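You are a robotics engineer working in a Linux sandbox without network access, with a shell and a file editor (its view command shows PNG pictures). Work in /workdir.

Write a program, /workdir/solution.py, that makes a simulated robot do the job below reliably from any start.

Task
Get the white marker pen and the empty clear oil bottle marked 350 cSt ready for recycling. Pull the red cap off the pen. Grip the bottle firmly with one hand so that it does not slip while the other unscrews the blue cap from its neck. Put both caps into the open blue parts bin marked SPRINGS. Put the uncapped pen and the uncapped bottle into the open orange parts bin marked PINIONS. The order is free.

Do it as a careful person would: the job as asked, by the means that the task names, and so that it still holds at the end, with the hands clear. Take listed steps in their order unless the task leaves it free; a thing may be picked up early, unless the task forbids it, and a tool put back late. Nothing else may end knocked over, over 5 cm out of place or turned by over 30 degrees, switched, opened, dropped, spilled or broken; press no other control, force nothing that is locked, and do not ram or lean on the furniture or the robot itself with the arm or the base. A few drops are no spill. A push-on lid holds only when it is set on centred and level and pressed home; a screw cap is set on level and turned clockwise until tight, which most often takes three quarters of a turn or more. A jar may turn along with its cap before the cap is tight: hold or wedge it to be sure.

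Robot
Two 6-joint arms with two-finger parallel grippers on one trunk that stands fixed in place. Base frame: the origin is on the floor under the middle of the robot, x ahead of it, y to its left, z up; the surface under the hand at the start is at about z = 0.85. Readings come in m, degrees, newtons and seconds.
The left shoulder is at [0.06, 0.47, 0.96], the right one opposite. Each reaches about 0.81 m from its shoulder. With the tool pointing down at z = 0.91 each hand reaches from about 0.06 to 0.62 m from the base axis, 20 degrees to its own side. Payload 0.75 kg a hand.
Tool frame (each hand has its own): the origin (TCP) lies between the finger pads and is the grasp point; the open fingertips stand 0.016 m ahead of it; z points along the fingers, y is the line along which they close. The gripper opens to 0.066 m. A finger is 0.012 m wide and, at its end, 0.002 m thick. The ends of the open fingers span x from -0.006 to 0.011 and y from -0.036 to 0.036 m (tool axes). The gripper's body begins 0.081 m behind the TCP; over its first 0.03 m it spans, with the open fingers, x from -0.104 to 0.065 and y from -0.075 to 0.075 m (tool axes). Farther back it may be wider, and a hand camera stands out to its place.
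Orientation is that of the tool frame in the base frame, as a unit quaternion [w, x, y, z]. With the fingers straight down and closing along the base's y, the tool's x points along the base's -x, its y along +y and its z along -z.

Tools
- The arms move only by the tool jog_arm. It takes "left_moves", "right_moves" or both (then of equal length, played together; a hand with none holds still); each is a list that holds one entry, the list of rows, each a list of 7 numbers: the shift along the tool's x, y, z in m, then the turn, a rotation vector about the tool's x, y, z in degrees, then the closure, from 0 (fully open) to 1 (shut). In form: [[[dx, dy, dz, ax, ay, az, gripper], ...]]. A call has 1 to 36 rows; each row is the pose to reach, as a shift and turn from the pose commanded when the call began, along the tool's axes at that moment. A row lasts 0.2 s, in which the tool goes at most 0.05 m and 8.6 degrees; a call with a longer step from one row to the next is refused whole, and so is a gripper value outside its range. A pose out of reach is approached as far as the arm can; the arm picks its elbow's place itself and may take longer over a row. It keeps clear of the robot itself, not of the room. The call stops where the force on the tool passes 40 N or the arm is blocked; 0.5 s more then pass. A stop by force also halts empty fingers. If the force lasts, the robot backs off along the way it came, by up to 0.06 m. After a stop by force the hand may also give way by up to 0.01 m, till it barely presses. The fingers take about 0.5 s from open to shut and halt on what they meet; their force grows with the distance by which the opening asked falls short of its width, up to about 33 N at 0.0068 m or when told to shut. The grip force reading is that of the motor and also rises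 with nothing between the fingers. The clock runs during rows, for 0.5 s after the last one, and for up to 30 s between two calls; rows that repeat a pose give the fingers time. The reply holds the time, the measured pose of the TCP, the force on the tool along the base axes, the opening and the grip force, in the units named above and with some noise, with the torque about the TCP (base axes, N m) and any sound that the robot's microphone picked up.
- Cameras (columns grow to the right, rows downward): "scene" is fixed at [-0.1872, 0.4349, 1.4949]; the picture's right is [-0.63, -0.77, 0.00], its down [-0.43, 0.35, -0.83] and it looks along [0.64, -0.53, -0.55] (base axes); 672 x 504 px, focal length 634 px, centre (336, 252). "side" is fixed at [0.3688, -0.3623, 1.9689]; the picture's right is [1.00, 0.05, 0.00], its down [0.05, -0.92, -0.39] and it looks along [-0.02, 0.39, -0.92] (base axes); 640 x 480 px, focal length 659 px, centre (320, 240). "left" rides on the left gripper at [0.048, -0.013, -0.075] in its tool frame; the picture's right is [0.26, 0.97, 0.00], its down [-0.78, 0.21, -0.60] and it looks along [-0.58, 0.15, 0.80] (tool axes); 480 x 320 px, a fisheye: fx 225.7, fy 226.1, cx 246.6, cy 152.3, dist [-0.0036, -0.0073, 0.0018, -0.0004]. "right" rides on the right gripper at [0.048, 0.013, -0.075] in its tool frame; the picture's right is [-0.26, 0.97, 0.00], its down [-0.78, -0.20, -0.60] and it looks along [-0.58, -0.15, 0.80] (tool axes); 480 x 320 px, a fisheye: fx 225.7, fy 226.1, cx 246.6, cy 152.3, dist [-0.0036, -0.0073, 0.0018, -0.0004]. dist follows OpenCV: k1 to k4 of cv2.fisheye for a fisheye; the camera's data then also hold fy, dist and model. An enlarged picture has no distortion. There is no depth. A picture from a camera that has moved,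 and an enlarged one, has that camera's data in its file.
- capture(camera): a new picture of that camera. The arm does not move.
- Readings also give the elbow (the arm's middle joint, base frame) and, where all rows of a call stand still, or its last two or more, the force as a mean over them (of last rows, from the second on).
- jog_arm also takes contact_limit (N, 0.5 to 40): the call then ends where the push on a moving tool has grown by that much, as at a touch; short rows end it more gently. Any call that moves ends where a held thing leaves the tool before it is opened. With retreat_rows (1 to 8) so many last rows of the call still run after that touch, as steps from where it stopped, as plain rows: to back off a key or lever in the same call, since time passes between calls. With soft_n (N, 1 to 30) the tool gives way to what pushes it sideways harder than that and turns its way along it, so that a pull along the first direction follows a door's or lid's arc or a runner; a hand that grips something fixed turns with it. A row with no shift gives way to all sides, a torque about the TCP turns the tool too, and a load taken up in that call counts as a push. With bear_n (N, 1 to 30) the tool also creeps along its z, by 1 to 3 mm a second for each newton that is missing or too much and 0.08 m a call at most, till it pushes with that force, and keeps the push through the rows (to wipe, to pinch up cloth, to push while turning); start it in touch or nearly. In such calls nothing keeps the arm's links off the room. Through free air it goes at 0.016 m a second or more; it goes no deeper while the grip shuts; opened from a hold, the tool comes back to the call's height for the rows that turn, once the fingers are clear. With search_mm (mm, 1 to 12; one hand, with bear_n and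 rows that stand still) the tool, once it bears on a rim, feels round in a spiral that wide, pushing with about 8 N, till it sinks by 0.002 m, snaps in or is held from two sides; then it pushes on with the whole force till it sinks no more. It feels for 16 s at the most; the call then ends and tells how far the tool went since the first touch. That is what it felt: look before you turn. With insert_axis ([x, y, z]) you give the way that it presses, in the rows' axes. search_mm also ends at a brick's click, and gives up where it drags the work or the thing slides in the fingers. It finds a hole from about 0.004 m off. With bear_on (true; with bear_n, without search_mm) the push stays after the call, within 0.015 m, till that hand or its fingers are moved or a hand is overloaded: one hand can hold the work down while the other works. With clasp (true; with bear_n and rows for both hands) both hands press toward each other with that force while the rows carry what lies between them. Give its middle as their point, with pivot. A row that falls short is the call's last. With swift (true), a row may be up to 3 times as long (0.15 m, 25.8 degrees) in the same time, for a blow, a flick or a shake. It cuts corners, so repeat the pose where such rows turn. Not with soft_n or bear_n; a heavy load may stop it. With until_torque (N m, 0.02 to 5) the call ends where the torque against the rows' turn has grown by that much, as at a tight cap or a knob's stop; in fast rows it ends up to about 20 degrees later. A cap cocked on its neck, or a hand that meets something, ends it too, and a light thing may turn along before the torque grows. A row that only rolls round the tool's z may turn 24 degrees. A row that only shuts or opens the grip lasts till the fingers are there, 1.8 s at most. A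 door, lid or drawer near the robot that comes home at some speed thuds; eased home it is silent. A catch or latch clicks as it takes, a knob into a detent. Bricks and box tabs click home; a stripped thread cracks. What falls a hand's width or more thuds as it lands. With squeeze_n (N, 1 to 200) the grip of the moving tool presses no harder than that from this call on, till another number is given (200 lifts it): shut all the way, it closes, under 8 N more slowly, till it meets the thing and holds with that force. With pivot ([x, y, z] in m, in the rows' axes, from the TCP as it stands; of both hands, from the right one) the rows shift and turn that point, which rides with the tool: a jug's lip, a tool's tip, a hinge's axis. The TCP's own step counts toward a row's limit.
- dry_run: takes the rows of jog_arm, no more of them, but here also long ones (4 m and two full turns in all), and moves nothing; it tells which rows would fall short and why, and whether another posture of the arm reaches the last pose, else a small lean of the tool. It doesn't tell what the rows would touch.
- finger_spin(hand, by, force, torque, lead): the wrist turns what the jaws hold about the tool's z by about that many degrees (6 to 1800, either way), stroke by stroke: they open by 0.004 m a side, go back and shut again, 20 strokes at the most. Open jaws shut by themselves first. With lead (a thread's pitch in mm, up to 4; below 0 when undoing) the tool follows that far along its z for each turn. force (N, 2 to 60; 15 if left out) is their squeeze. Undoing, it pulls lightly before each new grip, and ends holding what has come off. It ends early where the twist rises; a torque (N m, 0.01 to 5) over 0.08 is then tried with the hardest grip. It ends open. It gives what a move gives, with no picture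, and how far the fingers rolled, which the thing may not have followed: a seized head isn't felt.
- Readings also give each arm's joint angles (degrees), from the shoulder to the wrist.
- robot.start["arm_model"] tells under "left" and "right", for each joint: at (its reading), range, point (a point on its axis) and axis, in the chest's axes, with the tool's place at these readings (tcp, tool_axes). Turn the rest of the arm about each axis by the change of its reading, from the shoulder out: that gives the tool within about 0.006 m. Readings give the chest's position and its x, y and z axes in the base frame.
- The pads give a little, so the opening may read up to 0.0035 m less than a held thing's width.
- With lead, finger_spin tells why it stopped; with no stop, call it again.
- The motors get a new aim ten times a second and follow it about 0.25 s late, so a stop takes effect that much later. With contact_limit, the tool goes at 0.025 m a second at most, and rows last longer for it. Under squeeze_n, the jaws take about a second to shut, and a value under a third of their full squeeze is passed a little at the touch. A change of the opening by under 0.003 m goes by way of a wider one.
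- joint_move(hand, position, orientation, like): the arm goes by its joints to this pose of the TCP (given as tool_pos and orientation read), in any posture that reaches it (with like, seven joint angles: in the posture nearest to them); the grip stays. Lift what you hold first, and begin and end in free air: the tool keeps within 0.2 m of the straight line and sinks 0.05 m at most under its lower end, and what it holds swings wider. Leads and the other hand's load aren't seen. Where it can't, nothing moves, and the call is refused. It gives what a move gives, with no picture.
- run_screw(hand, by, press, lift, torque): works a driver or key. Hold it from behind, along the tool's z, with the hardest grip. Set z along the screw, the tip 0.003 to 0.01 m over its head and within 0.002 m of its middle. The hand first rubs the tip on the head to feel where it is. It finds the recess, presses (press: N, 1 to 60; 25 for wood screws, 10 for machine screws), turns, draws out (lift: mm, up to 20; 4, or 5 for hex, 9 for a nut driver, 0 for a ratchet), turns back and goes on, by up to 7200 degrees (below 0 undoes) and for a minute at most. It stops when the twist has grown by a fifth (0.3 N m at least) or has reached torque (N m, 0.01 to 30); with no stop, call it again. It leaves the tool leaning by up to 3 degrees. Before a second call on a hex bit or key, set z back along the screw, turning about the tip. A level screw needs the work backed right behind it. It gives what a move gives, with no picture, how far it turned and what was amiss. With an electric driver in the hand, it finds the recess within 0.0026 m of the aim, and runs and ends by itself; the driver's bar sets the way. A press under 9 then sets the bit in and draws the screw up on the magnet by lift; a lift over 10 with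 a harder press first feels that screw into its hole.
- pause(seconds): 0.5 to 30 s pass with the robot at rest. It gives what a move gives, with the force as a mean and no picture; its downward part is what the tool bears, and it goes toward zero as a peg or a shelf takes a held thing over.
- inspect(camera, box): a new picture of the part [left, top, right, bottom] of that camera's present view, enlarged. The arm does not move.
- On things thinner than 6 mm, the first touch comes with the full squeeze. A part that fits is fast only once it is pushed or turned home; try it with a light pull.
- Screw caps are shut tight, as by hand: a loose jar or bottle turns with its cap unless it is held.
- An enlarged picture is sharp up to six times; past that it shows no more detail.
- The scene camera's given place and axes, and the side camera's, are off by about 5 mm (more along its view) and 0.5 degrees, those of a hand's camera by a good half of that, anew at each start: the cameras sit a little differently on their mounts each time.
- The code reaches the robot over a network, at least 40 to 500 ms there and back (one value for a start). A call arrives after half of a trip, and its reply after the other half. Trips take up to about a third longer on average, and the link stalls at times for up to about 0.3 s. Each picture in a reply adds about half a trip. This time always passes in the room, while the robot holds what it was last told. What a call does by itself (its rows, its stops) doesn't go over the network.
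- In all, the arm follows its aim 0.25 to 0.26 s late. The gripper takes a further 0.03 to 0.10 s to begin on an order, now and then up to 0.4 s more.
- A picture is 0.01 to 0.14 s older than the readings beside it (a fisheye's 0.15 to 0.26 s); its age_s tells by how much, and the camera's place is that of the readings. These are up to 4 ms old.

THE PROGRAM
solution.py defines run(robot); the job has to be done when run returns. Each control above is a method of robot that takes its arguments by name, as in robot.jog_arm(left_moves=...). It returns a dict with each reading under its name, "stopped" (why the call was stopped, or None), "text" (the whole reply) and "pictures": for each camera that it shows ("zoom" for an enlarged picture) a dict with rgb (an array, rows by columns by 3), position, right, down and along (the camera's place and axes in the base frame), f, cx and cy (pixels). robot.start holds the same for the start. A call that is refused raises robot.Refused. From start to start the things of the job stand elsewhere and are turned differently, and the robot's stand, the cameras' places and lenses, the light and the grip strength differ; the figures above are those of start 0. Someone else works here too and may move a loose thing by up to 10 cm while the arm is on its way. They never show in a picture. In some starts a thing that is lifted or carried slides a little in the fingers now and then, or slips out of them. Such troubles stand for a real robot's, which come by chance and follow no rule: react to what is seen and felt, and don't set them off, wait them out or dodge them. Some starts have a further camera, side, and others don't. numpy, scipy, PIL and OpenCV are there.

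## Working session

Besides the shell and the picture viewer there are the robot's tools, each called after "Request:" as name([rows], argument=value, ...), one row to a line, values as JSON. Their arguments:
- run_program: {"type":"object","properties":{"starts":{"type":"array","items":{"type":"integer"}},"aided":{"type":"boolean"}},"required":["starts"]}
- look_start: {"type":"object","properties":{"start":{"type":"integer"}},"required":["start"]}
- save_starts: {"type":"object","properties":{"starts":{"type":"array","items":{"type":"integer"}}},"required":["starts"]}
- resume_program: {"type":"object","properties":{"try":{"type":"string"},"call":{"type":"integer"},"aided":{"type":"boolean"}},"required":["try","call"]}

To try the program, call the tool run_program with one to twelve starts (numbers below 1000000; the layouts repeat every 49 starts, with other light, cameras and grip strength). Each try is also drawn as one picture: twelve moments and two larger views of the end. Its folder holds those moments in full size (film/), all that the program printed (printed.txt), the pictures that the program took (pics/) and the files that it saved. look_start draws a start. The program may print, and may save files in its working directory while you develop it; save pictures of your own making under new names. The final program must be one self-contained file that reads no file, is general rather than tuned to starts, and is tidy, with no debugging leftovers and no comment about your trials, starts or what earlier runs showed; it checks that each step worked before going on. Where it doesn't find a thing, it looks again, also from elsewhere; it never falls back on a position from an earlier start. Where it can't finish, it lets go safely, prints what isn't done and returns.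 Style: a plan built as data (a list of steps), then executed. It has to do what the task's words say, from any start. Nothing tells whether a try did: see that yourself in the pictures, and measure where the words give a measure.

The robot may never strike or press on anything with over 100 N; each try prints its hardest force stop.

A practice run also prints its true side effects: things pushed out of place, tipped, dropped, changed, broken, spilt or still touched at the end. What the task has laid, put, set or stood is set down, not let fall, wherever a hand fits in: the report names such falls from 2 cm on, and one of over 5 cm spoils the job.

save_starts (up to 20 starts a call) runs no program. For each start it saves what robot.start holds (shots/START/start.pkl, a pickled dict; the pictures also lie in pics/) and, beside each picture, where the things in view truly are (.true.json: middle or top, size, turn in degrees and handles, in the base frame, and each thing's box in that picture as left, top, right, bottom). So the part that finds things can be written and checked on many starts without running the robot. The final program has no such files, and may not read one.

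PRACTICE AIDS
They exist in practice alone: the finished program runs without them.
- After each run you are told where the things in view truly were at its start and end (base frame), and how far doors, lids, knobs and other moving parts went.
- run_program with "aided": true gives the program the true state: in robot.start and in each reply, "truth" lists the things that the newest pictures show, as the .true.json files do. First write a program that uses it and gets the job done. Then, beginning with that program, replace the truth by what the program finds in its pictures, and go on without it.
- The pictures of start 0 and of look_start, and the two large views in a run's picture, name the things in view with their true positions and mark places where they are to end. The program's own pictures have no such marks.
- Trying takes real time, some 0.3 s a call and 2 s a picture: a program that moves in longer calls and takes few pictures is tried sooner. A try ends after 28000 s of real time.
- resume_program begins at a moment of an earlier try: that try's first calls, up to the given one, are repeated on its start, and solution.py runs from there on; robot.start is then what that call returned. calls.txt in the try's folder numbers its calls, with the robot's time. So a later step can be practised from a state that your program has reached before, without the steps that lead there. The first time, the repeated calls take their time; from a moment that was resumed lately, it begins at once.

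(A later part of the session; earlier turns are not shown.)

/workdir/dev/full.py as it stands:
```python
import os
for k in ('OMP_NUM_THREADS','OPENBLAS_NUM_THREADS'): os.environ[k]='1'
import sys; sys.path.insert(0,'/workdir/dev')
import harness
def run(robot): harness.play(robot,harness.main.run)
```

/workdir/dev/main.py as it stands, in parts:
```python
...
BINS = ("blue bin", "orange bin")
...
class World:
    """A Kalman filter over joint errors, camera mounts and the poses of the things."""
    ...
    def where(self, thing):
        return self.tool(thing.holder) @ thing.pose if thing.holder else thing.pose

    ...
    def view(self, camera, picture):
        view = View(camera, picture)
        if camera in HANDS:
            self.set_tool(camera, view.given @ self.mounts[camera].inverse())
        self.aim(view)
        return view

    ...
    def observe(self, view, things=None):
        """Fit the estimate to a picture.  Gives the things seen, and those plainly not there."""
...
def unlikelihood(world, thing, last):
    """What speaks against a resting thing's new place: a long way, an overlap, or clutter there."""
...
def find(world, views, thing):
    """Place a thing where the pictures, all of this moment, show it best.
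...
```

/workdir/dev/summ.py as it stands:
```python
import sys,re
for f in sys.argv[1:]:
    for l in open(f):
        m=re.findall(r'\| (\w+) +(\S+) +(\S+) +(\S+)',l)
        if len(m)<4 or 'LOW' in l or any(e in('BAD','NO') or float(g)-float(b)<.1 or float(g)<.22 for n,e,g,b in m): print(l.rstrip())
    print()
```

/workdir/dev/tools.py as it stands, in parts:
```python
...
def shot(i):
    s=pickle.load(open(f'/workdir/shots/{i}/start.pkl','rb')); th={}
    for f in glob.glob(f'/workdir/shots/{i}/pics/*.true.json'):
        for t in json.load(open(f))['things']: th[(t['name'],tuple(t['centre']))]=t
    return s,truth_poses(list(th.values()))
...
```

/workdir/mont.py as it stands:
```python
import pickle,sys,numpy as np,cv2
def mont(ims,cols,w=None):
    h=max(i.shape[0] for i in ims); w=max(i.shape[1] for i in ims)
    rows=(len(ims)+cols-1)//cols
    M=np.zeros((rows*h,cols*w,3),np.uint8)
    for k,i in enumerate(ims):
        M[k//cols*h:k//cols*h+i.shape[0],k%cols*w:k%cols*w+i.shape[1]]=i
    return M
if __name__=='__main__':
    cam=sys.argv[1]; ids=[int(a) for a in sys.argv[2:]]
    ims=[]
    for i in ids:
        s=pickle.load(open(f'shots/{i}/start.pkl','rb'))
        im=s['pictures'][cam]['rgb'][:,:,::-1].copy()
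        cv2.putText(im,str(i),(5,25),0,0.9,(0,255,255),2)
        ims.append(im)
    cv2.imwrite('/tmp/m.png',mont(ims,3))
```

```bash
cd /workdir/dev && export OMP_NUM_THREADS=1 && cat > t20.py <<'EOF'
from tools import *
import main
ev=main.evidence; LOG=[]
def evid(w,views,t):
    e=ev(w,views,t); LOG.append((e,w.where(t),main.unlikelihood(w,t,None))); return e
main.evidence=evid
for a in sys.argv[1:]:
    side,i,name=a.split(':'); s,T=shot(int(i))
    if side=='0': del s['pictures']['side']
    w=World(s); views=[w.view(c,p) for c,p in s['pictures'].items()]
    for v in views: w.observe(v)
    for n in ('blue bin','orange bin','pen','bottle'):
        LOG.clear(); t=w.things[n]; ok=find(w,views,t)
        if n.startswith(name):
            print(a,'true',(T[n].p*1000).round(),T[n].R[:,0 if n in BINS else 2].round(2))
            for e,p,u in sorted(LOG,key=lambda x:-x[0])[:4]: print('   %.2f -%.2f'%(e,u),(p.p*1000).round(),p.R[:,0 if n in BINS else 2].round(2))
EOF
python3 t20.py 0:21:ora 0:24:pen 0:48:ora 0:43:pen 0:39:pen 1:20:pen 1:13:ora 1:24:pen; wc -l /tmp/f1.txt; python3 summ.py /tmp/f1.txt
```

```text
0:21:ora true [361. 188. 875.] [-1.   0.3  0. ]
   0.45 -0.00 [359. 191. 875.] [-1.   0.3  0. ]
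   0.45 -0.00 [362. 190. 875.] [ 1.  -0.3 -0. ]
   0.45 -0.00 [354. 195. 875.] [ 1.  -0.3 -0. ]
   0.08 -0.00 [377. 164. 875.] [ 0.3  1.  -0. ]
0:24:pen true [ 460. -109.  858.] [ 0. -1.  0.]
   0.47 -0.00 [ 457. -112.  858.] [ 0. -1. -0.]
   0.46 -0.00 [ 471. -112.  858.] [-0. -1. -0.]
   0.46 -0.00 [ 466. -109.  858.] [-0. -1. -0.]
   0.43 -0.00 [ 459. -215.  858.] [ 0.  1. -0.]
0:48:ora true [350.  48. 875.] [-0.1  1.   0. ]
   0.45 -0.00 [348.  54. 875.] [-0.1  1.  -0. ]
   0.21 -0.00 [305.  52. 875.] [-0.1  1.  -0. ]
   0.09 -0.00 [323.  54. 875.] [ 1.   0.1 -0. ]
   0.08 -0.00 [325.  36. 875.] [ 1.  0. -0.]
0:43:pen true [510. -59. 858.] [ 0. -1.  0.]
   0.30 -0.00 [516. -51. 858.] [ 0. -1.  0.]
   0.23 -0.00 [ 520. -156.  858.] [-0.  1. -0.]
0:39:pen true [460. -59. 858.] [ 0. -1.  0.]
   0.45 -0.00 [466. -65. 858.] [-0. -1. -0.]
   0.45 -0.00 [456. -67. 858.] [ 0. -1. -0.]
   0.38 -0.00 [ 455. -170.  858.] [ 0.  1. -0.]
   0.36 -0.00 [ 465. -171.  858.] [ 0.  1. -0.]
1:20:pen true [510. -59. 858.] [ 0. -1.  0.]
   0.38 -0.00 [496. -65. 858.] [ 0. -1. -0.]
   0.30 -0.00 [ 495. -170.  858.] [ 0.  1. -0.]
   0.29 -0.00 [ 508. -171.  859.] [-0.1  1.   0. ]
   0.18 -0.00 [512. -65. 858.] [-0.2 -1.  -0. ]
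1:13:ora true [434. 128. 877.] [ 0.5 -0.8  0. ]
   0.45 -0.00 [429. 119. 875.] [-0.6  0.8  0. ]
   0.45 -0.00 [443. 128. 875.] [-0.6  0.8 -0. ]
   0.11 -0.00 [440.  94. 875.] [0.8 0.6 0. ]
   0.10 -0.00 [478. 124. 875.] [ 0.8  0.6 -0. ]
1:24:pen true [ 460. -109.  858.] [ 0. -1.  0.]
   0.49 -0.00 [ 462. -109.  858.] [ 0. -1. -0.]
   0.47 -0.00 [ 471. -109.  859.] [-0. -1.  0.]
   0.42 -0.00 [ 467. -215.  858.] [-0.  1. -0.]
   0.42 -0.00 [ 460. -215.  858.] [ 0.  1. -0.]
46 /tmp/f1.txt
13 | ora  10  0.45  0.40 | blu   6  0.45 -0.01 | bot   9  0.42 -0.19 | pen   9  0.56  0.32 7s
20 | ora  16  0.42  0.09 | blu  20  0.43  0.13 | bot  16  0.37  0.21 | pen  19  0.38  0.30 5s
24 | ora   5  0.45  0.17 | blu   7  0.46  0.03 | bot   5  0.33  0.03 | pen   7  0.49  0.42 6s
```

```bash
cd /workdir && ls dev/queue; cp dev/full.py solution.py; cat dev/brief.sh
```

```text
#!/bin/bash
# brief.sh RUNPREFIX
for d in /workdir/runs/$1*; do echo "== $(basename $d)"; awk '/^[0-9]/{n=$1} /##|MISSING|STOP|REFUSED|Error|END|FIND .* moved|FIND .* False|PLAN .* -[0-9]|HEARD [^p]/{print n": "$0}' $d/log.txt | sed -e 's/ err [a-z ]*\[[^]]*\]//g' | cut -c1-${2:-200}; done
```

Request:
run_program(starts=[49039,108918,163358,217798,272239,326679,381119,435559,777001,888002,999003,555004], aided=true)

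```text
start 49039: the program ran to its end; ended at 238 s after 169 calls; force stops 0; side effects: none; picture: runs/027_start49039/film.png
truly, at the start (base frame, m): marker pen middle [0.46, -0.059, 0.858], turned 0.0 degrees; marker cap middle [0.46, -0.112, 0.859], turned 0.0 degrees; parts bin middle [0.343, -0.134, 0.875], turned -84.0 degrees; parts bin middle [0.343, 0.234, 0.875], turned 149.0 degrees; damper oil bottle middle [0.47, 0.076, 0.905], turned -173.0 degrees; oil bottle cap middle [0.47, 0.076, 0.955], turned -173.0 degrees; rear axle middle [0.599, 0.042, 0.904], turned to 0.0 degrees (shut 0.0, open 360.0); wheel hub middle [0.599, 0.004, 0.904], turned to 0.0 degrees (shut 0.0, open 360.0); pinion gear middle [0.621, 0.017, 0.907], turned to -0.0 degrees (shut 0.0, open 360.0); plus battery plug middle [0.672, 0.085, 0.913], turned -69.0 degrees; spur gear middle [0.61, -0.254, 0.859], turned -90.0 degrees; plus battery lead middle [0.703, 0.078, 0.914]; minus battery lead middle [0.701, 0.069, 0.903]
truly, at the end (base frame, m): marker pen middle [0.325, 0.255, 0.862], turned -30.0 degrees; marker cap middle [0.315, -0.221, 0.863], turned 9.0 degrees; parts bin middle [0.316, -0.224, 0.875], turned -85.0 degrees; parts bin middle [0.339, 0.236, 0.875], turned 149.0 degrees; damper oil bottle middle [0.359, 0.233, 0.873], turned -33.0 degrees; oil bottle cap middle [0.347, -0.199, 0.862], turned 86.0 degrees; battery pack middle [0.6, 0.47, 0.862], turned -83.0 degrees; pocket lap timer middle [0.62, 0.64, 0.859], turned -90.0 degrees; dusting brush middle [0.588, -0.444, 0.858], turned -20.0 degrees; microfibre cloth middle [0.623, -0.737, 0.853], its own corners [[0.513, -0.644, 0.853], [0.528, -0.841, 0.853], [0.726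, -0.826, 0.856], [0.711, -0.63, 0.853]], 100% lying open; sponge middle [0.7, -0.55, 0.869]; battery pack middle [0.668, 0.425, 0.862], turned -86.0 degrees; spur gear middle [0.61, -0.304, 0.859], turned -90.0 degrees
truly, parts that move: rear axle turns from 0 (shut) to 360 (open) degrees: 0 at the start, 0 to 0 on the way, 0 at the end; wheel hub turns from 0 (shut) to 360 (open) degrees: 0 at the start, 0 to 0 on the way, 0 at the end; pinion gear turns from 0 (shut) to 360 (open) degrees: -0 at the start, -0 to -0 on the way, -0 at the end; transmitter steering wheel turns from 0 (shut) to 35 (open) degrees: 0 at the start, 0 to 0 on the way, 0 at the end; tie rod turns from -15 (shut) to 15 (open) degrees: 0 at the start, 0 to 0 on the way, 0 at the end
stow pen: the pen has slid in the fingers
Done: both caps are in the blue bin, the pen and the bottle in the orange bin.

start 108918: the program ran to its end; ended at 256 s after 151 calls; force stops 0; side effects: none; picture: runs/027_start108918/film.png
truly, at the start (base frame, m): marker pen middle [0.46, -0.109, 0.858], turned 0.0 degrees; marker cap middle [0.46, -0.162, 0.859], turned 0.0 degrees; parts bin middle [0.352, -0.223, 0.875], turned -167.0 degrees; parts bin middle [0.377, 0.078, 0.875], turned -133.0 degrees; damper oil bottle middle [0.365, 0.206, 0.905], turned 163.0 degrees; oil bottle cap middle [0.365, 0.206, 0.955], turned 163.0 degrees; rear axle middle [0.599, -0.008, 0.904], turned to 0.0 degrees (shut 0.0, open 360.0); wheel hub middle [0.599, -0.046, 0.904], turned to 0.0 degrees (shut 0.0, open 360.0); pinion gear middle [0.621, -0.033, 0.907], turned to -0.0 degrees (shut 0.0, open 360.0); cleaning swab middle [0.665, 0.252, 0.855], turned -22.0 degrees; plus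 battery lead middle [0.703, 0.028, 0.914]; battery pack middle [0.6, 0.42, 0.862], turned -83.0 degrees; minus battery lead middle [0.701, 0.019, 0.903]
truly, at the end (base frame, m): marker pen middle [0.351, 0.056, 0.863], turned 43.0 degrees; marker cap middle [0.366, -0.243, 0.863], turned -81.0 degrees; parts bin middle [0.351, -0.219, 0.875], turned -168.0 degrees; parts bin middle [0.377, 0.078, 0.875], turned -133.0 degrees; damper oil bottle middle [0.374, 0.079, 0.873], turned -134.0 degrees; oil bottle cap middle [0.339, -0.208, 0.862], turned 94.0 degrees; dusting brush middle [0.588, -0.494, 0.858], turned -20.0 degrees; battery pack middle [0.6, 0.42, 0.862], turned -83.0 degrees; microfibre cloth middle [0.623, -0.787, 0.853], its own corners [[0.513, -0.694, 0.853], [0.528, -0.891, 0.853], [0.725, -0.876, 0.856], [0.711, -0.68, 0.853]], 100% lying open; spur gear middle [0.61, -0.354, 0.859], turned -90.0 degrees; parts tray middle [0.61, -0.33, 0.863], turned -90.0 degrees; battery pack middle [0.668, 0.375, 0.862], turned -86.0 degrees; spur gear middle [0.61, -0.304, 0.859], turned -90.0 degrees; hex driver middle [0.765, -0.498, 0.938], turned -90.0 degrees
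truly, parts that move: rear axle turns from 0 (shut) to 360 (open) degrees: 0 at the start, 0 to 0 on the way, 0 at the end; wheel hub turns from 0 (shut) to 360 (open) degrees: 0 at the start, 0 to 0 on the way, 0 at the end; pinion gear turns from 0 (shut) to 360 (open) degrees: -0 at the start, -0 to -0 on the way, -0 at the end; transmitter steering wheel turns from 0 (shut) to 35 (open) degrees: 0 at the start, 0 to 0 on the way, 0 at the end; transmitter power switch slides from 0 (shut) to 10 (open) mm: 0 at the start, 0 to 0 on the way, 0 at the end
Done: both caps are in the blue bin, the pen and the bottle in the orange bin.

start 163358: the program ran to its end; ended at 261 s after 153 calls; force stops 0; side effects: none; picture: runs/027_start163358/film.png
truly, at the start (base frame, m): marker pen middle [0.46, -0.109, 0.858], turned 0.0 degrees; marker cap middle [0.46, -0.162, 0.859], turned 0.0 degrees; parts bin middle [0.336, -0.15, 0.875], turned -69.0 degrees; parts bin middle [0.292, 0.084, 0.875], turned -176.0 degrees; damper oil bottle middle [0.442, 0.229, 0.905], turned 44.0 degrees; oil bottle cap middle [0.442, 0.229, 0.955], turned 44.0 degrees; wheel hub middle [0.599, -0.046, 0.904], turned to 0.0 degrees (shut 0.0, open 360.0); rear axle middle [0.599, -0.008, 0.904], turned to 0.0 degrees (shut 0.0, open 360.0); pinion gear middle [0.621, -0.033, 0.907], turned to -0.0 degrees (shut 0.0, open 360.0); plus battery plug middle [0.672, 0.035, 0.913], turned -69.0 degrees; cleaning swab middle [0.665, 0.252, 0.855], turned -22.0 degrees; battery pack middle [0.6, 0.42, 0.862], turned -83.0 degrees
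truly, at the end (base frame, m): marker pen middle [0.263, 0.084, 0.862], turned 4.0 degrees; marker cap middle [0.37, -0.133, 0.863], turned -4.0 degrees; parts bin middle [0.336, -0.151, 0.875], turned -69.0 degrees; parts bin middle [0.292, 0.083, 0.875], turned -176.0 degrees; damper oil bottle middle [0.295, 0.088, 0.873], turned -175.0 degrees; oil bottle cap middle [0.331, -0.162, 0.862], turned 170.0 degrees; lap timer reset key middle [0.608, 0.577, 0.866], slid to -0.0 (shut 0.0, open 0.001); lap timer start key middle [0.608, 0.603, 0.866], slid to -0.0 (shut 0.0, open 0.001); dusting brush middle [0.588, -0.494, 0.858], turned -20.0 degrees; pocket lap timer middle [0.62, 0.59, 0.859], turned -90.0 degrees; battery pack middle [0.6, 0.42, 0.862], turned -83.0 degrees; microfibre cloth middle [0.623, -0.787, 0.853], its own corners [[0.513, -0.694, 0.853], [0.528, -0.89, 0.853], [0.726, -0.876, 0.856], [0.711, -0.68, 0.853]], 100% lying open; spur gear middle [0.61, -0.354, 0.859], turned -90.0 degrees; parts tray middle [0.61, -0.33, 0.863], turned -90.0 degrees; battery pack middle [0.668, 0.375, 0.862], turned -86.0 degrees; spur gear middle [0.61, -0.304, 0.859], turned -90.0 degrees
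truly, parts that move: wheel hub turns from 0 (shut) to 360 (open) degrees: 0 at the start, 0 to 0 on the way, 0 at the end; rear axle turns from 0 (shut) to 360 (open) degrees: 0 at the start, 0 to 0 on the way, 0 at the end; pinion gear turns from 0 (shut) to 360 (open) degrees: -0 at the start, -0 to -0 on the way, -0 at the end; lap timer start key slides from 0 (shut) to 1 (open) mm: -0 at the start, -0 to -0 on the way, -0 at the end; lap timer reset key slides from 0 (shut) to 1 (open) mm: -0 at the start, -0 to -0 on the way, -0 at the end; transmitter steering wheel turns from 0 (shut) to 35 (open) degrees: 0 at the start, 0 to 0 on the way, 0 at the end
Done: both caps are in the blue bin, the pen and the bottle in the orange bin.

start 217798: the program ran to its end; ended at 240 s after 149 calls; force stops 0; side effects: none; picture: runs/027_start217798/film.png
truly, at the start (base frame, m): marker pen middle [0.46, -0.059, 0.858], turned 0.0 degrees; marker cap middle [0.46, -0.112, 0.859], turned 0.0 degrees; parts bin middle [0.346, 0.004, 0.875], turned 139.0 degrees; parts bin middle [0.288, 0.198, 0.875], turned 1.0 degrees; damper oil bottle middle [0.374, 0.222, 0.905], turned -70.0 degrees; oil bottle cap middle [0.374, 0.222, 0.955], turned -70.0 degrees; battery pack middle [0.6, 0.47, 0.862], turned -83.0 degrees; wheel hub middle [0.599, 0.004, 0.904], turned to 0.0 degrees (shut 0.0, open 360.0); rear axle middle [0.599, 0.042, 0.904], turned to 0.0 degrees (shut 0.0, open 360.0); battery pack middle [0.668, 0.425, 0.862], turned -86.0 degrees; cleaning swab middle [0.665, 0.302, 0.855], turned -22.0 degrees; pinion gear middle [0.621, 0.017, 0.907], turned to -0.0 degrees (shut 0.0, open 360.0); battery pack middle [0.735,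 0.42, 0.862], turned -93.0 degrees; plus battery plug middle [0.672, 0.085, 0.913], turned -69.0 degrees; spur gear middle [0.61, -0.254, 0.859], turned -90.0 degrees; pocket lap timer middle [0.62, 0.64, 0.859], turned -90.0 degrees
truly, at the end (base frame, m): marker pen middle [0.317, 0.193, 0.862], turned 176.0 degrees; marker cap middle [0.342, -0.068, 0.863], turned 64.0 degrees; parts bin middle [0.349, -0.062, 0.875], turned 139.0 degrees; parts bin middle [0.285, 0.199, 0.875], turned 2.0 degrees; damper oil bottle middle [0.282, 0.194, 0.873], turned -177.0 degrees; oil bottle cap middle [0.376, -0.037, 0.862], turned -41.0 degrees; battery pack middle [0.6, 0.47, 0.862], turned -83.0 degrees; dusting brush middle [0.588, -0.444, 0.858], turned -20.0 degrees; microfibre cloth middle [0.623, -0.737, 0.853], its own corners [[0.513, -0.644, 0.853], [0.528, -0.84, 0.853], [0.726, -0.826, 0.856], [0.711, -0.63, 0.853]], 100% lying open; battery pack middle [0.668, 0.425, 0.862], turned -86.0 degrees; spur gear middle [0.61, -0.304, 0.859], turned -90.0 degrees
truly, parts that move: wheel hub turns from 0 (shut) to 360 (open) degrees: 0 at the start, 0 to 0 on the way, 0 at the end; rear axle turns from 0 (shut) to 360 (open) degrees: 0 at the start, 0 to 0 on the way, 0 at the end; pinion gear turns from 0 (shut) to 360 (open) degrees: -0 at the start, -0 to -0 on the way, -0 at the end; transmitter steering wheel turns from 0 (shut) to 35 (open) degrees: 0 at the start, 0 to 0 on the way, 0 at the end; transmitter power switch slides from 0 (shut) to 10 (open) mm: 0 at the start, 0 to 0 on the way, 0 at the end
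Done: both caps are in the blue bin, the pen and the bottle in the orange bin.

start 272239: the program ran to its end; ended at 266 s after 150 calls; force stops 0; side effects: none; picture: runs/027_start272239/film.png
truly, at the start (base frame, m): marker pen middle [0.46, -0.009, 0.858], turned 0.0 degrees; marker cap middle [0.46, -0.062, 0.859], turned 0.0 degrees; parts bin middle [0.31, 0.009, 0.875], turned -96.0 degrees; parts bin middle [0.293, 0.296, 0.875], turned -80.0 degrees; damper oil bottle middle [0.446, 0.172, 0.905], turned -31.0 degrees; oil bottle cap middle [0.446, 0.172, 0.955], turned -31.0 degrees; wheel hub middle [0.599, 0.054, 0.904], turned to 0.0 degrees (shut 0.0, open 360.0); rear axle middle [0.599, 0.092, 0.904], turned to 0.0 degrees (shut 0.0, open 360.0); pinion gear middle [0.621, 0.067, 0.907], turned to -0.0 degrees (shut 0.0, open 360.0); spur gear middle [0.61, -0.204, 0.859], turned -90.0 degrees; parts tray middle [0.61, -0.23, 0.863], turned -90.0 degrees
truly, at the end (base frame, m): marker pen middle [0.296, 0.331, 0.862], turned 100.0 degrees; marker cap middle [0.329, 0.015, 0.863], turned -7.0 degrees; parts bin middle [0.314, 0.01, 0.875], turned -96.0 degrees; parts bin middle [0.293, 0.294, 0.875], turned -79.0 degrees; damper oil bottle middle [0.292, 0.287, 0.873], turned 102.0 degrees; oil bottle cap middle [0.291, 0.023, 0.862], turned 176.0 degrees; battery pack middle [0.6, 0.52, 0.862], turned -83.0 degrees; lap timer start key middle [0.608, 0.703, 0.866], slid to -0.0 (shut 0.0, open 0.001); pocket lap timer middle [0.62, 0.69, 0.859], turned -90.0 degrees; microfibre cloth middle [0.623, -0.687, 0.853], its own corners [[0.513, -0.594, 0.853], [0.528, -0.791, 0.853], [0.726, -0.776, 0.856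], [0.711, -0.58, 0.853]], 100% lying open; dusting brush middle [0.588, -0.394, 0.858], turned -20.0 degrees; battery pack middle [0.668, 0.475, 0.862], turned -86.0 degrees; sponge middle [0.7, -0.5, 0.869]; kitchen scale tare button middle [0.654, 0.835, 0.869], slid to -0.0 (shut 0.0, open 0.002)
truly, parts that move: wheel hub turns from 0 (shut) to 360 (open) degrees: 0 at the start, 0 to 0 on the way, 0 at the end; rear axle turns from 0 (shut) to 360 (open) degrees: 0 at the start, 0 to 0 on the way, 0 at the end; pinion gear turns from 0 (shut) to 360 (open) degrees: -0 at the start, -0 to -0 on the way, -0 at the end; lap timer start key slides from 0 (shut) to 1 (open) mm: -0 at the start, -0 to -0 on the way, -0 at the end; transmitter steering wheel turns from 0 (shut) to 35 (open) degrees: 0 at the start, 0 to 0 on the way, 0 at the end; kitchen scale tare button slides from 0 (shut) to 2 (open) mm: -0 at the start, -0 to -0 on the way, -0 at the end
Done: both caps are in the blue bin, the pen and the bottle in the orange bin.

start 326679: the program ran to its end; ended at 256 s after 152 calls; force stops 0; side effects: none; picture: runs/027_start326679/film.png
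truly, at the start (base frame, m): marker pen middle [0.46, -0.059, 0.858], turned 0.0 degrees; marker cap middle [0.46, -0.112, 0.859], turned 0.0 degrees; parts bin middle [0.336, -0.134, 0.875], turned -170.0 degrees; parts bin middle [0.368, 0.111, 0.875], turned 170.0 degrees; damper oil bottle middle [0.469, 0.288, 0.905], turned 94.0 degrees; oil bottle cap middle [0.469, 0.288, 0.955], turned 94.0 degrees; wheel hub middle [0.599, 0.004, 0.904], turned to 0.0 degrees (shut 0.0, open 360.0); rear axle middle [0.599, 0.042, 0.904], turned to 0.0 degrees (shut 0.0, open 360.0); pinion gear middle [0.621, 0.017, 0.907], turned to -0.0 degrees (shut 0.0, open 360.0); spur gear middle [0.61, -0.254, 0.859], turned -90.0 degrees; parts tray middle [0.61, -0.28, 0.863], turned -90.0 degrees
truly, at the end (base frame, m): marker pen middle [0.401, 0.101, 0.863], turned -11.0 degrees; marker cap middle [0.339, -0.162, 0.863], turned 123.0 degrees; parts bin middle [0.336, -0.135, 0.875], turned -170.0 degrees; parts bin middle [0.367, 0.111, 0.875], turned 170.0 degrees; damper oil bottle middle [0.357, 0.113, 0.873], turned -15.0 degrees; oil bottle cap middle [0.33, -0.118, 0.862], turned 44.0 degrees; lap timer reset key middle [0.608, 0.627, 0.866], slid to -0.0 (shut 0.0, open 0.001); battery pack middle [0.6, 0.47, 0.862], turned -83.0 degrees; pocket lap timer middle [0.62, 0.64, 0.859], turned -90.0 degrees; dusting brush middle [0.588, -0.444, 0.858], turned -20.0 degrees; microfibre cloth middle [0.623, -0.737, 0.853], its own corners [[0.513, -0.644, 0.853], [0.528, -0.841, 0.853], [0.726, -0.826, 0.856], [0.711, -0.63, 0.853]], 100% lying open; transmitter steering wheel middle [0.767, 0.58, 1.005], turned to 0.0 degrees (shut 0.0, open 35.0); battery pack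 middle [0.668, 0.425, 0.862], turned -86.0 degrees; spur gear middle [0.61, -0.304, 0.859], turned -90.0 degrees
truly, parts that move: wheel hub turns from 0 (shut) to 360 (open) degrees: 0 at the start, 0 to 0 on the way, 0 at the end; rear axle turns from 0 (shut) to 360 (open) degrees: 0 at the start, 0 to 0 on the way, 0 at the end; pinion gear turns from 0 (shut) to 360 (open) degrees: -0 at the start, -0 to -0 on the way, -0 at the end; lap timer reset key slides from 0 (shut) to 1 (open) mm: -0 at the start, -0 to -0 on the way, -0 at the end; transmitter steering wheel turns from 0 (shut) to 35 (open) degrees: 0 at the start, 0 to 0 on the way, 0 at the end
Done: both caps are in the blue bin, the pen and the bottle in the orange bin.

start 381119: the program ran to its end; ended at 239 s after 150 calls; force stops 0; side effects: none; picture: runs/027_start381119/film.png
truly, at the start (base frame, m): marker pen middle [0.46, -0.059, 0.858], turned 0.0 degrees; marker cap middle [0.46, -0.112, 0.859], turned 0.0 degrees; parts bin middle [0.337, -0.125, 0.875], turned 161.0 degrees; parts bin middle [0.407, 0.167, 0.875], turned -176.0 degrees; damper oil bottle middle [0.474, 0.295, 0.905], turned 134.0 degrees; oil bottle cap middle [0.474, 0.295, 0.955], turned 134.0 degrees; battery pack middle [0.6, 0.47, 0.862], turned -83.0 degrees; cleaning swab middle [0.665, 0.302, 0.855], turned -22.0 degrees; battery pack middle [0.668, 0.425, 0.862], turned -86.0 degrees; rear axle middle [0.599, 0.042, 0.904], turned to 0.0 degrees (shut 0.0, open 360.0); wheel hub middle [0.599, 0.004, 0.904], turned to 0.0 degrees (shut 0.0, open 360.0); plus battery lead middle [0.703, 0.078, 0.914]; battery pack middle [0.735, 0.42, 0.862], turned -93.0 degrees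; gear grease lid middle [0.742, 0.156, 0.884], turned -87.0 degrees; minus battery lead middle [0.701, 0.069, 0.903]; gear grease jar middle [0.742, 0.156, 0.877], turned -87.0 degrees
truly, at the end (base frame, m): marker pen middle [0.371, 0.171, 0.863], turned 0.0 degrees; marker cap middle [0.334, -0.162, 0.863], turned -141.0 degrees; parts bin middle [0.337, -0.125, 0.875], turned 161.0 degrees; parts bin middle [0.405, 0.166, 0.875], turned -176.0 degrees; damper oil bottle middle [0.416, 0.159, 0.873], turned 5.0 degrees; oil bottle cap middle [0.347, -0.104, 0.862], turned -8.0 degrees; battery pack middle [0.6, 0.47, 0.862], turned -83.0 degrees; dusting brush middle [0.588, -0.444, 0.858], turned -20.0 degrees; microfibre cloth middle [0.623, -0.737, 0.853], its own corners [[0.513, -0.644, 0.853], [0.528, -0.84, 0.853], [0.726, -0.826, 0.856], [0.711, -0.63, 0.853]], 100% lying open; battery pack middle [0.668, 0.425, 0.862], turned -86.0 degrees; spur gear middle [0.61, -0.304, 0.859], turned -90.0 degrees
truly, parts that move: rear axle turns from 0 (shut) to 360 (open) degrees: 0 at the start, 0 to 0 on the way, 0 at the end; wheel hub turns from 0 (shut) to 360 (open) degrees: 0 at the start, 0 to 0 on the way, 0 at the end; transmitter steering wheel turns from 0 (shut) to 35 (open) degrees: 0 at the start, 0 to 0 on the way, 0 at the end; transmitter power switch slides from 0 (shut) to 10 (open) mm: 0 at the start, 0 to 0 on the way, 0 at the end; tie rod turns from -15 (shut) to 15 (open) degrees: 0 at the start, 0 to 0 on the way, 0 at the end; pinion gear turns from 0 (shut) to 360 (open) degrees: -0 at the start, -0 to -0 on the way, -0 at the end
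Done: both caps are in the blue bin, the pen and the bottle in the orange bin.

start 435559: the program ran to its end; ended at 267 s after 155 calls; force stops 0; side effects: none; picture: runs/027_start435559/film.png
truly, at the start (base frame, m): marker pen middle [0.46, -0.109, 0.858], turned 0.0 degrees; marker cap middle [0.46, -0.162, 0.859], turned 0.0 degrees; parts bin middle [0.293, -0.123, 0.875], turned -11.0 degrees; parts bin middle [0.324, 0.128, 0.875], turned -57.0 degrees; damper oil bottle middle [0.475, 0.14, 0.905], turned -88.0 degrees; oil bottle cap middle [0.475, 0.14, 0.955], turned -88.0 degrees; wheel hub middle [0.599, -0.046, 0.904], turned to 0.0 degrees (shut 0.0, open 360.0); rear axle middle [0.599, -0.008, 0.904], turned to 0.0 degrees (shut 0.0, open 360.0); pinion gear middle [0.621, -0.033, 0.907], turned to -0.0 degrees (shut 0.0, open 360.0); spur gear middle [0.61, -0.304, 0.859], turned -90.0 degrees
truly, at the end (base frame, m): marker pen middle [0.303, 0.16, 0.862], turned 125.0 degrees; marker cap middle [0.302, -0.116, 0.863], turned -100.0 degrees; parts bin middle [0.294, -0.121, 0.875], turned -11.0 degrees; parts bin middle [0.322, 0.131, 0.875], turned -58.0 degrees; damper oil bottle middle [0.328, 0.13, 0.872], turned -44.0 degrees; oil bottle cap middle [0.294, -0.164, 0.862], turned 56.0 degrees; lap timer start key middle [0.608, 0.603, 0.866], slid to -0.0 (shut 0.0, open 0.001); lap timer reset key middle [0.608, 0.577, 0.866], slid to -0.0 (shut 0.0, open 0.001); dusting brush middle [0.588, -0.494, 0.858], turned -20.0 degrees; pocket lap timer middle [0.62, 0.59, 0.859], turned -90.0 degrees; battery pack middle [0.6, 0.42, 0.862], turned -83.0 degrees; kitchen scale tare button middle [0.654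, 0.735, 0.869], slid to -0.0 (shut 0.0, open 0.002); sponge middle [0.7, -0.6, 0.869]; microfibre cloth middle [0.623, -0.787, 0.853], its own corners [[0.513, -0.694, 0.853], [0.528, -0.89, 0.853], [0.726, -0.876, 0.856], [0.711, -0.68, 0.853]], 100% lying open; transmitter steering wheel middle [0.767, 0.53, 1.005], turned to 0.0 degrees (shut 0.0, open 35.0); spur gear middle [0.61, -0.354, 0.859], turned -90.0 degrees
truly, parts that move: wheel hub turns from 0 (shut) to 360 (open) degrees: 0 at the start, 0 to 0 on the way, 0 at the end; rear axle turns from 0 (shut) to 360 (open) degrees: 0 at the start, 0 to 0 on the way, 0 at the end; pinion gear turns from 0 (shut) to 360 (open) degrees: -0 at the start, -0 to -0 on the way, -0 at the end; lap timer start key slides from 0 (shut) to 1 (open) mm: -0 at the start, -0 to -0 on the way, -0 at the end; lap timer reset key slides from 0 (shut) to 1 (open) mm: -0 at the start, -0 to -0 on the way, -0 at the end; kitchen scale tare button slides from 0 (shut) to 2 (open) mm: -0 at the start, -0 to -0 on the way, -0 at the end; transmitter steering wheel turns from 0 (shut) to 35 (open) degrees: 0 at the start, 0 to 0 on the way, 0 at the end; tie rod turns from -15 (shut) to 15 (open) degrees: 0 at the start, 0 to 0 on the way, 0 at the end
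Done: both caps are in the blue bin, the pen and the bottle in the orange bin.

start 777001: the program ran to its end; ended at 271 s after 156 calls; force stops 0; side effects: none; picture: runs/027_start777001/film.png
truly, at the start (base frame, m): marker pen middle [0.46, -0.059, 0.858], turned 0.0 degrees; marker cap middle [0.46, -0.112, 0.859], turned 0.0 degrees; parts bin middle [0.345, -0.05, 0.875], turned -82.0 degrees; parts bin middle [0.304, 0.266, 0.875], turned -99.0 degrees; damper oil bottle middle [0.353, 0.142, 0.905], turned -170.0 degrees; oil bottle cap middle [0.353, 0.142, 0.955], turned -170.0 degrees; rear axle middle [0.599, 0.042, 0.904], turned to 0.0 degrees (shut 0.0, open 360.0); wheel hub middle [0.599, 0.004, 0.904], turned to 0.0 degrees (shut 0.0, open 360.0); pinion gear middle [0.621, 0.017, 0.907], turned to -0.0 degrees (shut 0.0, open 360.0); cleaning swab middle [0.665, 0.302, 0.855], turned -22.0 degrees; battery pack middle [0.6, 0.47, 0.862], turned -83.0 degrees; plus battery lead middle [0.703, 0.078, 0.914]; minus battery lead middle [0.701, 0.069, 0.903]; battery pack middle [0.668, 0.425, 0.862], turned -86.0 degrees; spur gear middle [0.61, -0.254, 0.859], turned -90.0 degrees; model car chassis middle [0.723, 0.05, 0.918], turned -90.0 degrees
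truly, at the end (base frame, m): marker pen middle [0.313, 0.298, 0.863], turned -99.0 degrees; marker cap middle [0.346, -0.05, 0.863], turned -152.0 degrees; parts bin middle [0.347, -0.049, 0.875], turned -82.0 degrees; parts bin middle [0.304, 0.265, 0.875], turned -99.0 degrees; damper oil bottle middle [0.297, 0.269, 0.872], turned -99.0 degrees; oil bottle cap middle [0.31, -0.07, 0.862], turned -151.0 degrees; battery pack middle [0.6, 0.47, 0.862], turned -83.0 degrees; pocket lap timer middle [0.62, 0.64, 0.859], turned -90.0 degrees; dusting brush middle [0.588, -0.444, 0.858], turned -20.0 degrees; microfibre cloth middle [0.623, -0.737, 0.853], its own corners [[0.513, -0.644, 0.853], [0.528, -0.84, 0.853], [0.726, -0.826, 0.856], [0.711, -0.63, 0.853]], 100% lying open; sponge middle [0.7, -0.55, 0.869]; battery pack middle [0.668, 0.425, 0.862], turned -86.0 degrees; spur gear middle [0.61, -0.304, 0.859], turned -90.0 degrees
truly, parts that move: rear axle turns from 0 (shut) to 360 (open) degrees: 0 at the start, 0 to 0 on the way, 0 at the end; wheel hub turns from 0 (shut) to 360 (open) degrees: 0 at the start, 0 to 0 on the way, 0 at the end; pinion gear turns from 0 (shut) to 360 (open) degrees: -0 at the start, -0 to -0 on the way, -0 at the end; transmitter steering wheel turns from 0 (shut) to 35 (open) degrees: 0 at the start, 0 to 0 on the way, 0 at the end; transmitter power switch slides from 0 (shut) to 10 (open) mm: 0 at the start, 0 to 0 on the way, 0 at the end
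Done: both caps are in the blue bin, the pen and the bottle in the orange bin.

start 888002: the program ran to its end; ended at 310 s after 162 calls; force stops 4, the hardest at 40 N; side effects: none; picture: runs/027_start888002/film.png
truly, at the start (base frame, m): marker pen middle [0.46, -0.109, 0.858], turned 0.0 degrees; marker cap middle [0.46, -0.162, 0.859], turned 0.0 degrees; parts bin middle [0.348, -0.192, 0.875], turned -119.0 degrees; parts bin middle [0.298, 0.116, 0.875], turned 135.0 degrees; damper oil bottle middle [0.431, 0.272, 0.905], turned -50.0 degrees; oil bottle cap middle [0.431, 0.272, 0.955], turned -50.0 degrees; wheel hub middle [0.599, -0.046, 0.904], turned to 0.0 degrees (shut 0.0, open 360.0); rear axle middle [0.599, -0.008, 0.904], turned to 0.0 degrees (shut 0.0, open 360.0); pinion gear middle [0.621, -0.033, 0.907], turned to -0.0 degrees (shut 0.0, open 360.0)
truly, at the end (base frame, m): marker pen middle [0.285, 0.138, 0.862], turned 138.0 degrees; marker cap middle [0.35, -0.205, 0.863], turned 154.0 degrees; parts bin middle [0.348, -0.192, 0.875], turned -119.0 degrees; parts bin middle [0.298, 0.116, 0.875], turned 134.0 degrees; damper oil bottle middle [0.302, 0.119, 0.872], turned 138.0 degrees; oil bottle cap middle [0.31, -0.195, 0.862], turned 108.0 degrees; lap timer start key middle [0.608, 0.603, 0.866], slid to -0.0 (shut 0.0, open 0.001); lap timer reset key middle [0.608, 0.577, 0.866], slid to -0.0 (shut 0.0, open 0.001); dusting brush middle [0.588, -0.494, 0.858], turned -20.0 degrees; pocket lap timer middle [0.62, 0.59, 0.859], turned -90.0 degrees; battery pack middle [0.6, 0.42, 0.862], turned -83.0 degrees; kitchen scale tare button middle [0.654, 0.735, 0.869], slid to -0.0 (shut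 0.0, open 0.002); microfibre cloth middle [0.623, -0.787, 0.853], its own corners [[0.513, -0.694, 0.853], [0.528, -0.891, 0.853], [0.725, -0.876, 0.856], [0.711, -0.68, 0.853]], 100% lying open; spur gear middle [0.61, -0.354, 0.859], turned -90.0 degrees; parts tray middle [0.61, -0.33, 0.863], turned -90.0 degrees; battery pack middle [0.668, 0.375, 0.862], turned -86.0 degrees
truly, parts that move: wheel hub turns from 0 (shut) to 360 (open) degrees: 0 at the start, 0 to 0 on the way, 0 at the end; rear axle turns from 0 (shut) to 360 (open) degrees: 0 at the start, 0 to 0 on the way, 0 at the end; pinion gear turns from 0 (shut) to 360 (open) degrees: -0 at the start, -0 to -0 on the way, -0 at the end; tie rod turns from -15 (shut) to 15 (open) degrees: 0 at the start, 0 to 0 on the way, 0 at the end; lap timer reset key slides from 0 (shut) to 1 (open) mm: -0 at the start, -0 to -0 on the way, -0 at the end; lap timer start key slides from 0 (shut) to 1 (open) mm: -0 at the start, -0 to -0 on the way, -0 at the end; kitchen scale tare button slides from 0 (shut) to 2 (open) mm: -0 at the start, -0 to -0 on the way, -0 at the end
uncap pen: a move was stopped: stopped in row 4 (left hand): the force on the tool passed its limit at 40 N (the readings are from after the stop); the commanded pose is now the measured one
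uncap pen: a move was stopped: stopped in row 4 (left hand): the force on the tool passed its limit at 40 N (the readings are from after the stop); the commanded pose is now the measured one
uncap pen: a move was stopped: stopped in row 4 (left hand): the force on the tool passed its limit at 40 N (the readings are from after the stop); the commanded pose is now the measured one
Done: both caps are in the blue bin, the pen and the bottle in the orange bin.

start 999003: the program ran to its end; ended at 272 s after 153 calls; force stops 0; side effects: none; picture: runs/027_start999003/film.png
truly, at the start (base frame, m): marker pen middle [0.46, -0.109, 0.858], turned 0.0 degrees; marker cap middle [0.46, -0.162, 0.859], turned 0.0 degrees; parts bin middle [0.352, -0.223, 0.875], turned -167.0 degrees; parts bin middle [0.377, 0.078, 0.875], turned -133.0 degrees; damper oil bottle middle [0.365, 0.206, 0.905], turned 163.0 degrees; oil bottle cap middle [0.365, 0.206, 0.955], turned 163.0 degrees; wheel hub middle [0.599, -0.046, 0.904], turned to 0.0 degrees (shut 0.0, open 360.0); rear axle middle [0.599, -0.008, 0.904], turned to 0.0 degrees (shut 0.0, open 360.0); pinion gear middle [0.621, -0.033, 0.907], turned to -0.0 degrees (shut 0.0, open 360.0); plus battery plug middle [0.672, 0.035, 0.913], turned -69.0 degrees
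truly, at the end (base frame, m): marker pen middle [0.392, 0.101, 0.862], turned 57.0 degrees; marker cap middle [0.364, -0.22, 0.863], turned -77.0 degrees; parts bin middle [0.353, -0.226, 0.875], turned -168.0 degrees; parts bin middle [0.376, 0.077, 0.875], turned -133.0 degrees; damper oil bottle middle [0.371, 0.069, 0.873], turned -114.0 degrees; oil bottle cap middle [0.373, -0.264, 0.862], turned 108.0 degrees; lap timer reset key middle [0.608, 0.577, 0.866], slid to -0.0 (shut 0.0, open 0.001); lap timer start key middle [0.608, 0.603, 0.866], slid to -0.0 (shut 0.0, open 0.001); dusting brush middle [0.588, -0.494, 0.858], turned -20.0 degrees; pocket lap timer middle [0.62, 0.59, 0.859], turned -90.0 degrees; battery pack middle [0.6, 0.42, 0.862], turned -83.0 degrees; sponge middle [0.7, -0.6, 0.869]; kitchen scale tare button middle [0.654, 0.735, 0.869], slid to -0.0 (shut 0.0, open 0.002); microfibre cloth middle [0.623, -0.787, 0.853], its own corners [[0.513, -0.694, 0.853], [0.528, -0.891, 0.853], [0.725, -0.876, 0.856], [0.711, -0.68, 0.853]], 100% lying open; transmitter steering wheel middle [0.767, 0.53, 1.005], turned to 0.0 degrees (shut 0.0, open 35.0); spur gear middle [0.61, -0.354, 0.859], turned -90.0 degrees
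truly, parts that move: wheel hub turns from 0 (shut) to 360 (open) degrees: 0 at the start, 0 to 0 on the way, 0 at the end; rear axle turns from 0 (shut) to 360 (open) degrees: 0 at the start, 0 to 0 on the way, 0 at the end; pinion gear turns from 0 (shut) to 360 (open) degrees: -0 at the start, -0 to -0 on the way, -0 at the end; lap timer start key slides from 0 (shut) to 1 (open) mm: -0 at the start, -0 to -0 on the way, -0 at the end; lap timer reset key slides from 0 (shut) to 1 (open) mm: -0 at the start, -0 to -0 on the way, -0 at the end; transmitter steering wheel turns from 0 (shut) to 35 (open) degrees: 0 at the start, 0 to 0 on the way, 0 at the end; kitchen scale tare button slides from 0 (shut) to 2 (open) mm: -0 at the start, -0 to -0 on the way, -0 at the end
Done: both caps are in the blue bin, the pen and the bottle in the orange bin.

start 555004: the program ran to its end; ended at 209 s after 151 calls; force stops 0; side effects: none; picture: runs/027_start555004/film.png
truly, at the start (base frame, m): marker pen middle [0.46, -0.059, 0.858], turned 0.0 degrees; marker cap middle [0.46, -0.112, 0.859], turned 0.0 degrees; parts bin middle [0.339, -0.183, 0.875], turned 94.0 degrees; parts bin middle [0.356, 0.163, 0.875], turned 15.0 degrees; damper oil bottle middle [0.474, 0.102, 0.905], turned -135.0 degrees; oil bottle cap middle [0.474, 0.102, 0.955], turned -135.0 degrees; wheel hub middle [0.599, 0.004, 0.904], turned to 0.0 degrees (shut 0.0, open 360.0); rear axle middle [0.599, 0.042, 0.904], turned to 0.0 degrees (shut 0.0, open 360.0); pinion gear middle [0.621, 0.017, 0.907], turned to -0.0 degrees (shut 0.0, open 360.0)
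truly, at the end (base frame, m): marker pen middle [0.377, 0.165, 0.863], turned -170.0 degrees; marker cap middle [0.328, -0.183, 0.863], turned 1.0 degrees; parts bin middle [0.338, -0.184, 0.875], turned 94.0 degrees; parts bin middle [0.357, 0.161, 0.875], turned 18.0 degrees; damper oil bottle middle [0.348, 0.162, 0.873], turned -165.0 degrees; oil bottle cap middle [0.365, -0.193, 0.862], turned 34.0 degrees; lap timer reset key middle [0.608, 0.627, 0.866], slid to -0.0 (shut 0.0, open 0.001); lap timer start key middle [0.608, 0.653, 0.866], slid to -0.0 (shut 0.0, open 0.001); battery pack middle [0.6, 0.47, 0.862], turned -83.0 degrees; pocket lap timer middle [0.62, 0.64, 0.859], turned -90.0 degrees; dusting brush middle [0.588, -0.444, 0.858], turned -20.0 degrees; microfibre cloth middle [0.623, -0.737, 0.853], its own corners [[0.513, -0.644, 0.853], [0.528, -0.84, 0.853], [0.726, -0.826, 0.856], [0.711, -0.63, 0.853]], 100% lying open; sponge middle [0.7, -0.55, 0.869]; battery pack middle [0.668, 0.425, 0.862], turned -86.0 degrees; kitchen scale tare button middle [0.654, 0.785, 0.869], slid to -0.0 (shut 0.0, open 0.002); spur gear middle [0.61, -0.304, 0.859], turned -90.0 degrees
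truly, parts that move: wheel hub turns from 0 (shut) to 360 (open) degrees: 0 at the start, 0 to 0 on the way, 0 at the end; rear axle turns from 0 (shut) to 360 (open) degrees: 0 at the start, 0 to 0 on the way, 0 at the end; pinion gear turns from 0 (shut) to 360 (open) degrees: -0 at the start, -0 to -0 on the way, -0 at the end; lap timer reset key slides from 0 (shut) to 1 (open) mm: -0 at the start, -0 to -0 on the way, -0 at the end; lap timer start key slides from 0 (shut) to 1 (open) mm: -0 at the start, -0 to -0 on the way, -0 at the end; kitchen scale tare button slides from 0 (shut) to 2 (open) mm: -0 at the start, -0 to -0 on the way, -0 at the end
Done: both caps are in the blue bin, the pen and the bottle in the orange bin.
```

```bash
cd /workdir; dev/brief.sh 027 170; cat dev/seg.sh
```

```text
== 027_start108918
151: ## Done: both caps are in the blue bin, the pen and the bottle in the orange bin.
151: END real 694s cpu 54 {'capture': 188, 'jog_arm': 399} {'left': [0.1, 1.08, 0.51, 0.18, 0.31, 0.19], 'right': [0.13, 1.08, 0.42, 0.17, 0.2, 0.24]}
== 027_start163358
153: ## Done: both caps are in the blue bin, the pen and the bottle in the orange bin.
153: END real 716s cpu 58 {'capture': 181, 'jog_arm': 434} {'left': [0.11, 0.87, 0.49, 0.16, 0.23, 0.18], 'right': [0.15, 1.05, 0.38, 0.21, 0.23, 0.2]}
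== 027_start217798
6:    seen orange bin,bottle,pen MISSING blue bin
7:    seen orange bin,bottle,pen MISSING blue bin
8:    FIND blue bin True 1s at [351 -68 875] z[-0.  0.  1.] ev 0.46 moved [  3 -65   0] 
149: ## Done: both caps are in the blue bin, the pen and the bottle in the orange bin.
149: END real 648s cpu 55 {'capture': 170, 'jog_arm': 383} {'left': [0.13, 0.97, 0.5, 0.22, 0.2, 0.23], 'right': [0.12, 1.17, 0.46, 0.2, 0.23, 0.15]}
== 027_start272239
150: ## Done: both caps are in the blue bin, the pen and the bottle in the orange bin.
150: END real 705s cpu 55 {'capture': 199, 'jog_arm': 402} {'left': [0.1, 0.9, 0.42, 0.21, 0.25, 0.26], 'right': [0.09, 1.18, 0.3, 0.19, 0.13, 0.19]}
== 027_start326679
152: ## Done: both caps are in the blue bin, the pen and the bottle in the orange bin.
152: END real 689s cpu 56 {'capture': 189, 'jog_arm': 396} {'left': [0.15, 1.18, 0.46, 0.2, 0.18, 0.19], 'right': [0.13, 1.11, 0.45, 0.11, 0.1, 0.15]}
== 027_start381119
150: ## Done: both caps are in the blue bin, the pen and the bottle in the orange bin.
150: END real 646s cpu 52 {'capture': 174, 'jog_arm': 386} {'left': [0.13, 1.12, 0.48, 0.18, 0.25, 0.17], 'right': [0.11, 1.13, 0.43, 0.12, 0.23, 0.12]}
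== 027_start435559
155: ## Done: both caps are in the blue bin, the pen and the bottle in the orange bin.
155: END real 740s cpu 53 {'capture': 198, 'jog_arm': 444} {'left': [0.08, 1.0, 0.42, 0.17, 0.22, 0.12], 'right': [0.12, 0.92, 0.49, 0.1, 0.24, 0.15]}
== 027_start49039
2:    PLAN pick left pen -1.01 0s
2:    PLAN pick left pen -3.38 0s
5:    seen pen[-2  1  0] MISSING blue bin tool[4 1 0]
7:    seen orange bin,bottle,pen MISSING blue bin
8:    FIND blue bin True 3s at [ 318 -227  875] z[ 0. -0.  1.] ev 0.40 moved [-24 -90  -1] 
66: ## stow pen: the pen has slid in the fingers
169: ## Done: both caps are in the blue bin, the pen and the bottle in the orange bin.
169: END real 671s cpu 60 {'capture': 181, 'jog_arm': 394} {'left': [0.15, 0.92, 0.3, 0.13, 0.21, 0.12], 'right': [0.13, 1.02, 0.4, 0.2, 0.22, 0.16]}
== 027_start555004
151: ## Done: both caps are in the blue bin, the pen and the bottle in the orange bin.
151: END real 622s cpu 52 {'capture': 166, 'jog_arm': 370} {'left': [0.13, 1.14, 0.41, 0.15, 0.26, 0.15], 'right': [0.1, 1.17, 0.4, 0.17, 0.22, 0.13]}
== 027_start777001
156: ## Done: both caps are in the blue bin, the pen and the bottle in the orange bin.
156: END real 739s cpu 54 {'capture': 203, 'jog_arm': 441} {'left': [0.14, 1.0, 0.55, 0.17, 0.21, 0.11], 'right': [0.1, 1.19, 0.4, 0.2, 0.11, 0.19]}
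== 027_start888002
2:    PLAN pick left pen -3.38 0s
17: 17 uncap>travel L12 p[ 456 -101  912] F[ 1 -1  5] w15.5 STOP stopped in row 4 (left hand): the force on the tool passed its limit at 40 N (the readings are from after
17: ## uncap pen: a move was stopped: stopped in row 4 (left hand): the force on the tool passed its limit at 40 N (the readings are from after the stop); the commanded p
19: 19 recover>withdraw>glide L4 p[454 -91 904] F[-23  27  -3] w15.5 STOP stopped in row 4 (left hand): the force on the tool passed its limit at 40 N (the readings are f
22: 22 uncap>travel L12 p[454 -93 930] F[-3  4  2] w15.5 STOP stopped in row 4 (left hand): the force on the tool passed its limit at 40 N (the readings are from after th
22: ## uncap pen: a move was stopped: stopped in row 4 (left hand): the force on the tool passed its limit at 40 N (the readings are from after the stop); the commanded p
26: 26 uncap>travel L13 p[453 -92 940] F[-23  26  -6] w15.5 STOP stopped in row 4 (left hand): the force on the tool passed its limit at 40 N (the readings are from after
26: ## uncap pen: a move was stopped: stopped in row 4 (left hand): the force on the tool passed its limit at 40 N (the readings are from after the stop); the commanded p
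162: ## Done: both caps are in the blue bin, the pen and the bottle in the orange bin.
162: END real 810s cpu 70 {'capture': 206, 'jog_arm': 497} {'left': [0.14, 1.05, 0.55, 0.16, 0.24, 0.1], 'right': [0.12, 0.98, 0.4, 0.24, 0.21, 0.27]}
== 027_start999003
153: ## Done: both caps are in the blue bin, the pen and the bottle in the orange bin.
153: END real 705s cpu 52 {'capture': 196, 'jog_arm': 422} {'left': [0.09, 1.19, 0.44, 0.14, 0.22, 0.1], 'right': [0.06, 1.08, 0.45, 0.11, 0.21, 0.15]}
#!/bin/bash
# seg.sh RUN FROM TO
awk -v a=$2 -v b=$3 '/^[0-9]/{n=$1} n>=a&&n<=b' /workdir/runs/$1*/log.txt | sed -e 's/^\([0-9]*\) \(uncap\|stow\)>/\1 /' | if [ -z "$4" ]; then sed -e 's/ err [a-z ]*\[[^]]*\]//g'; else python3 -c "
import sys,re
for l in sys.stdin: print(re.sub(r' err (?!$4)[a-z ]*\[[^]]*\]','',l.rstrip()))"; fi | sed -e 's/\[ */[/g; s/  */ /g' | cut -c1-170
```

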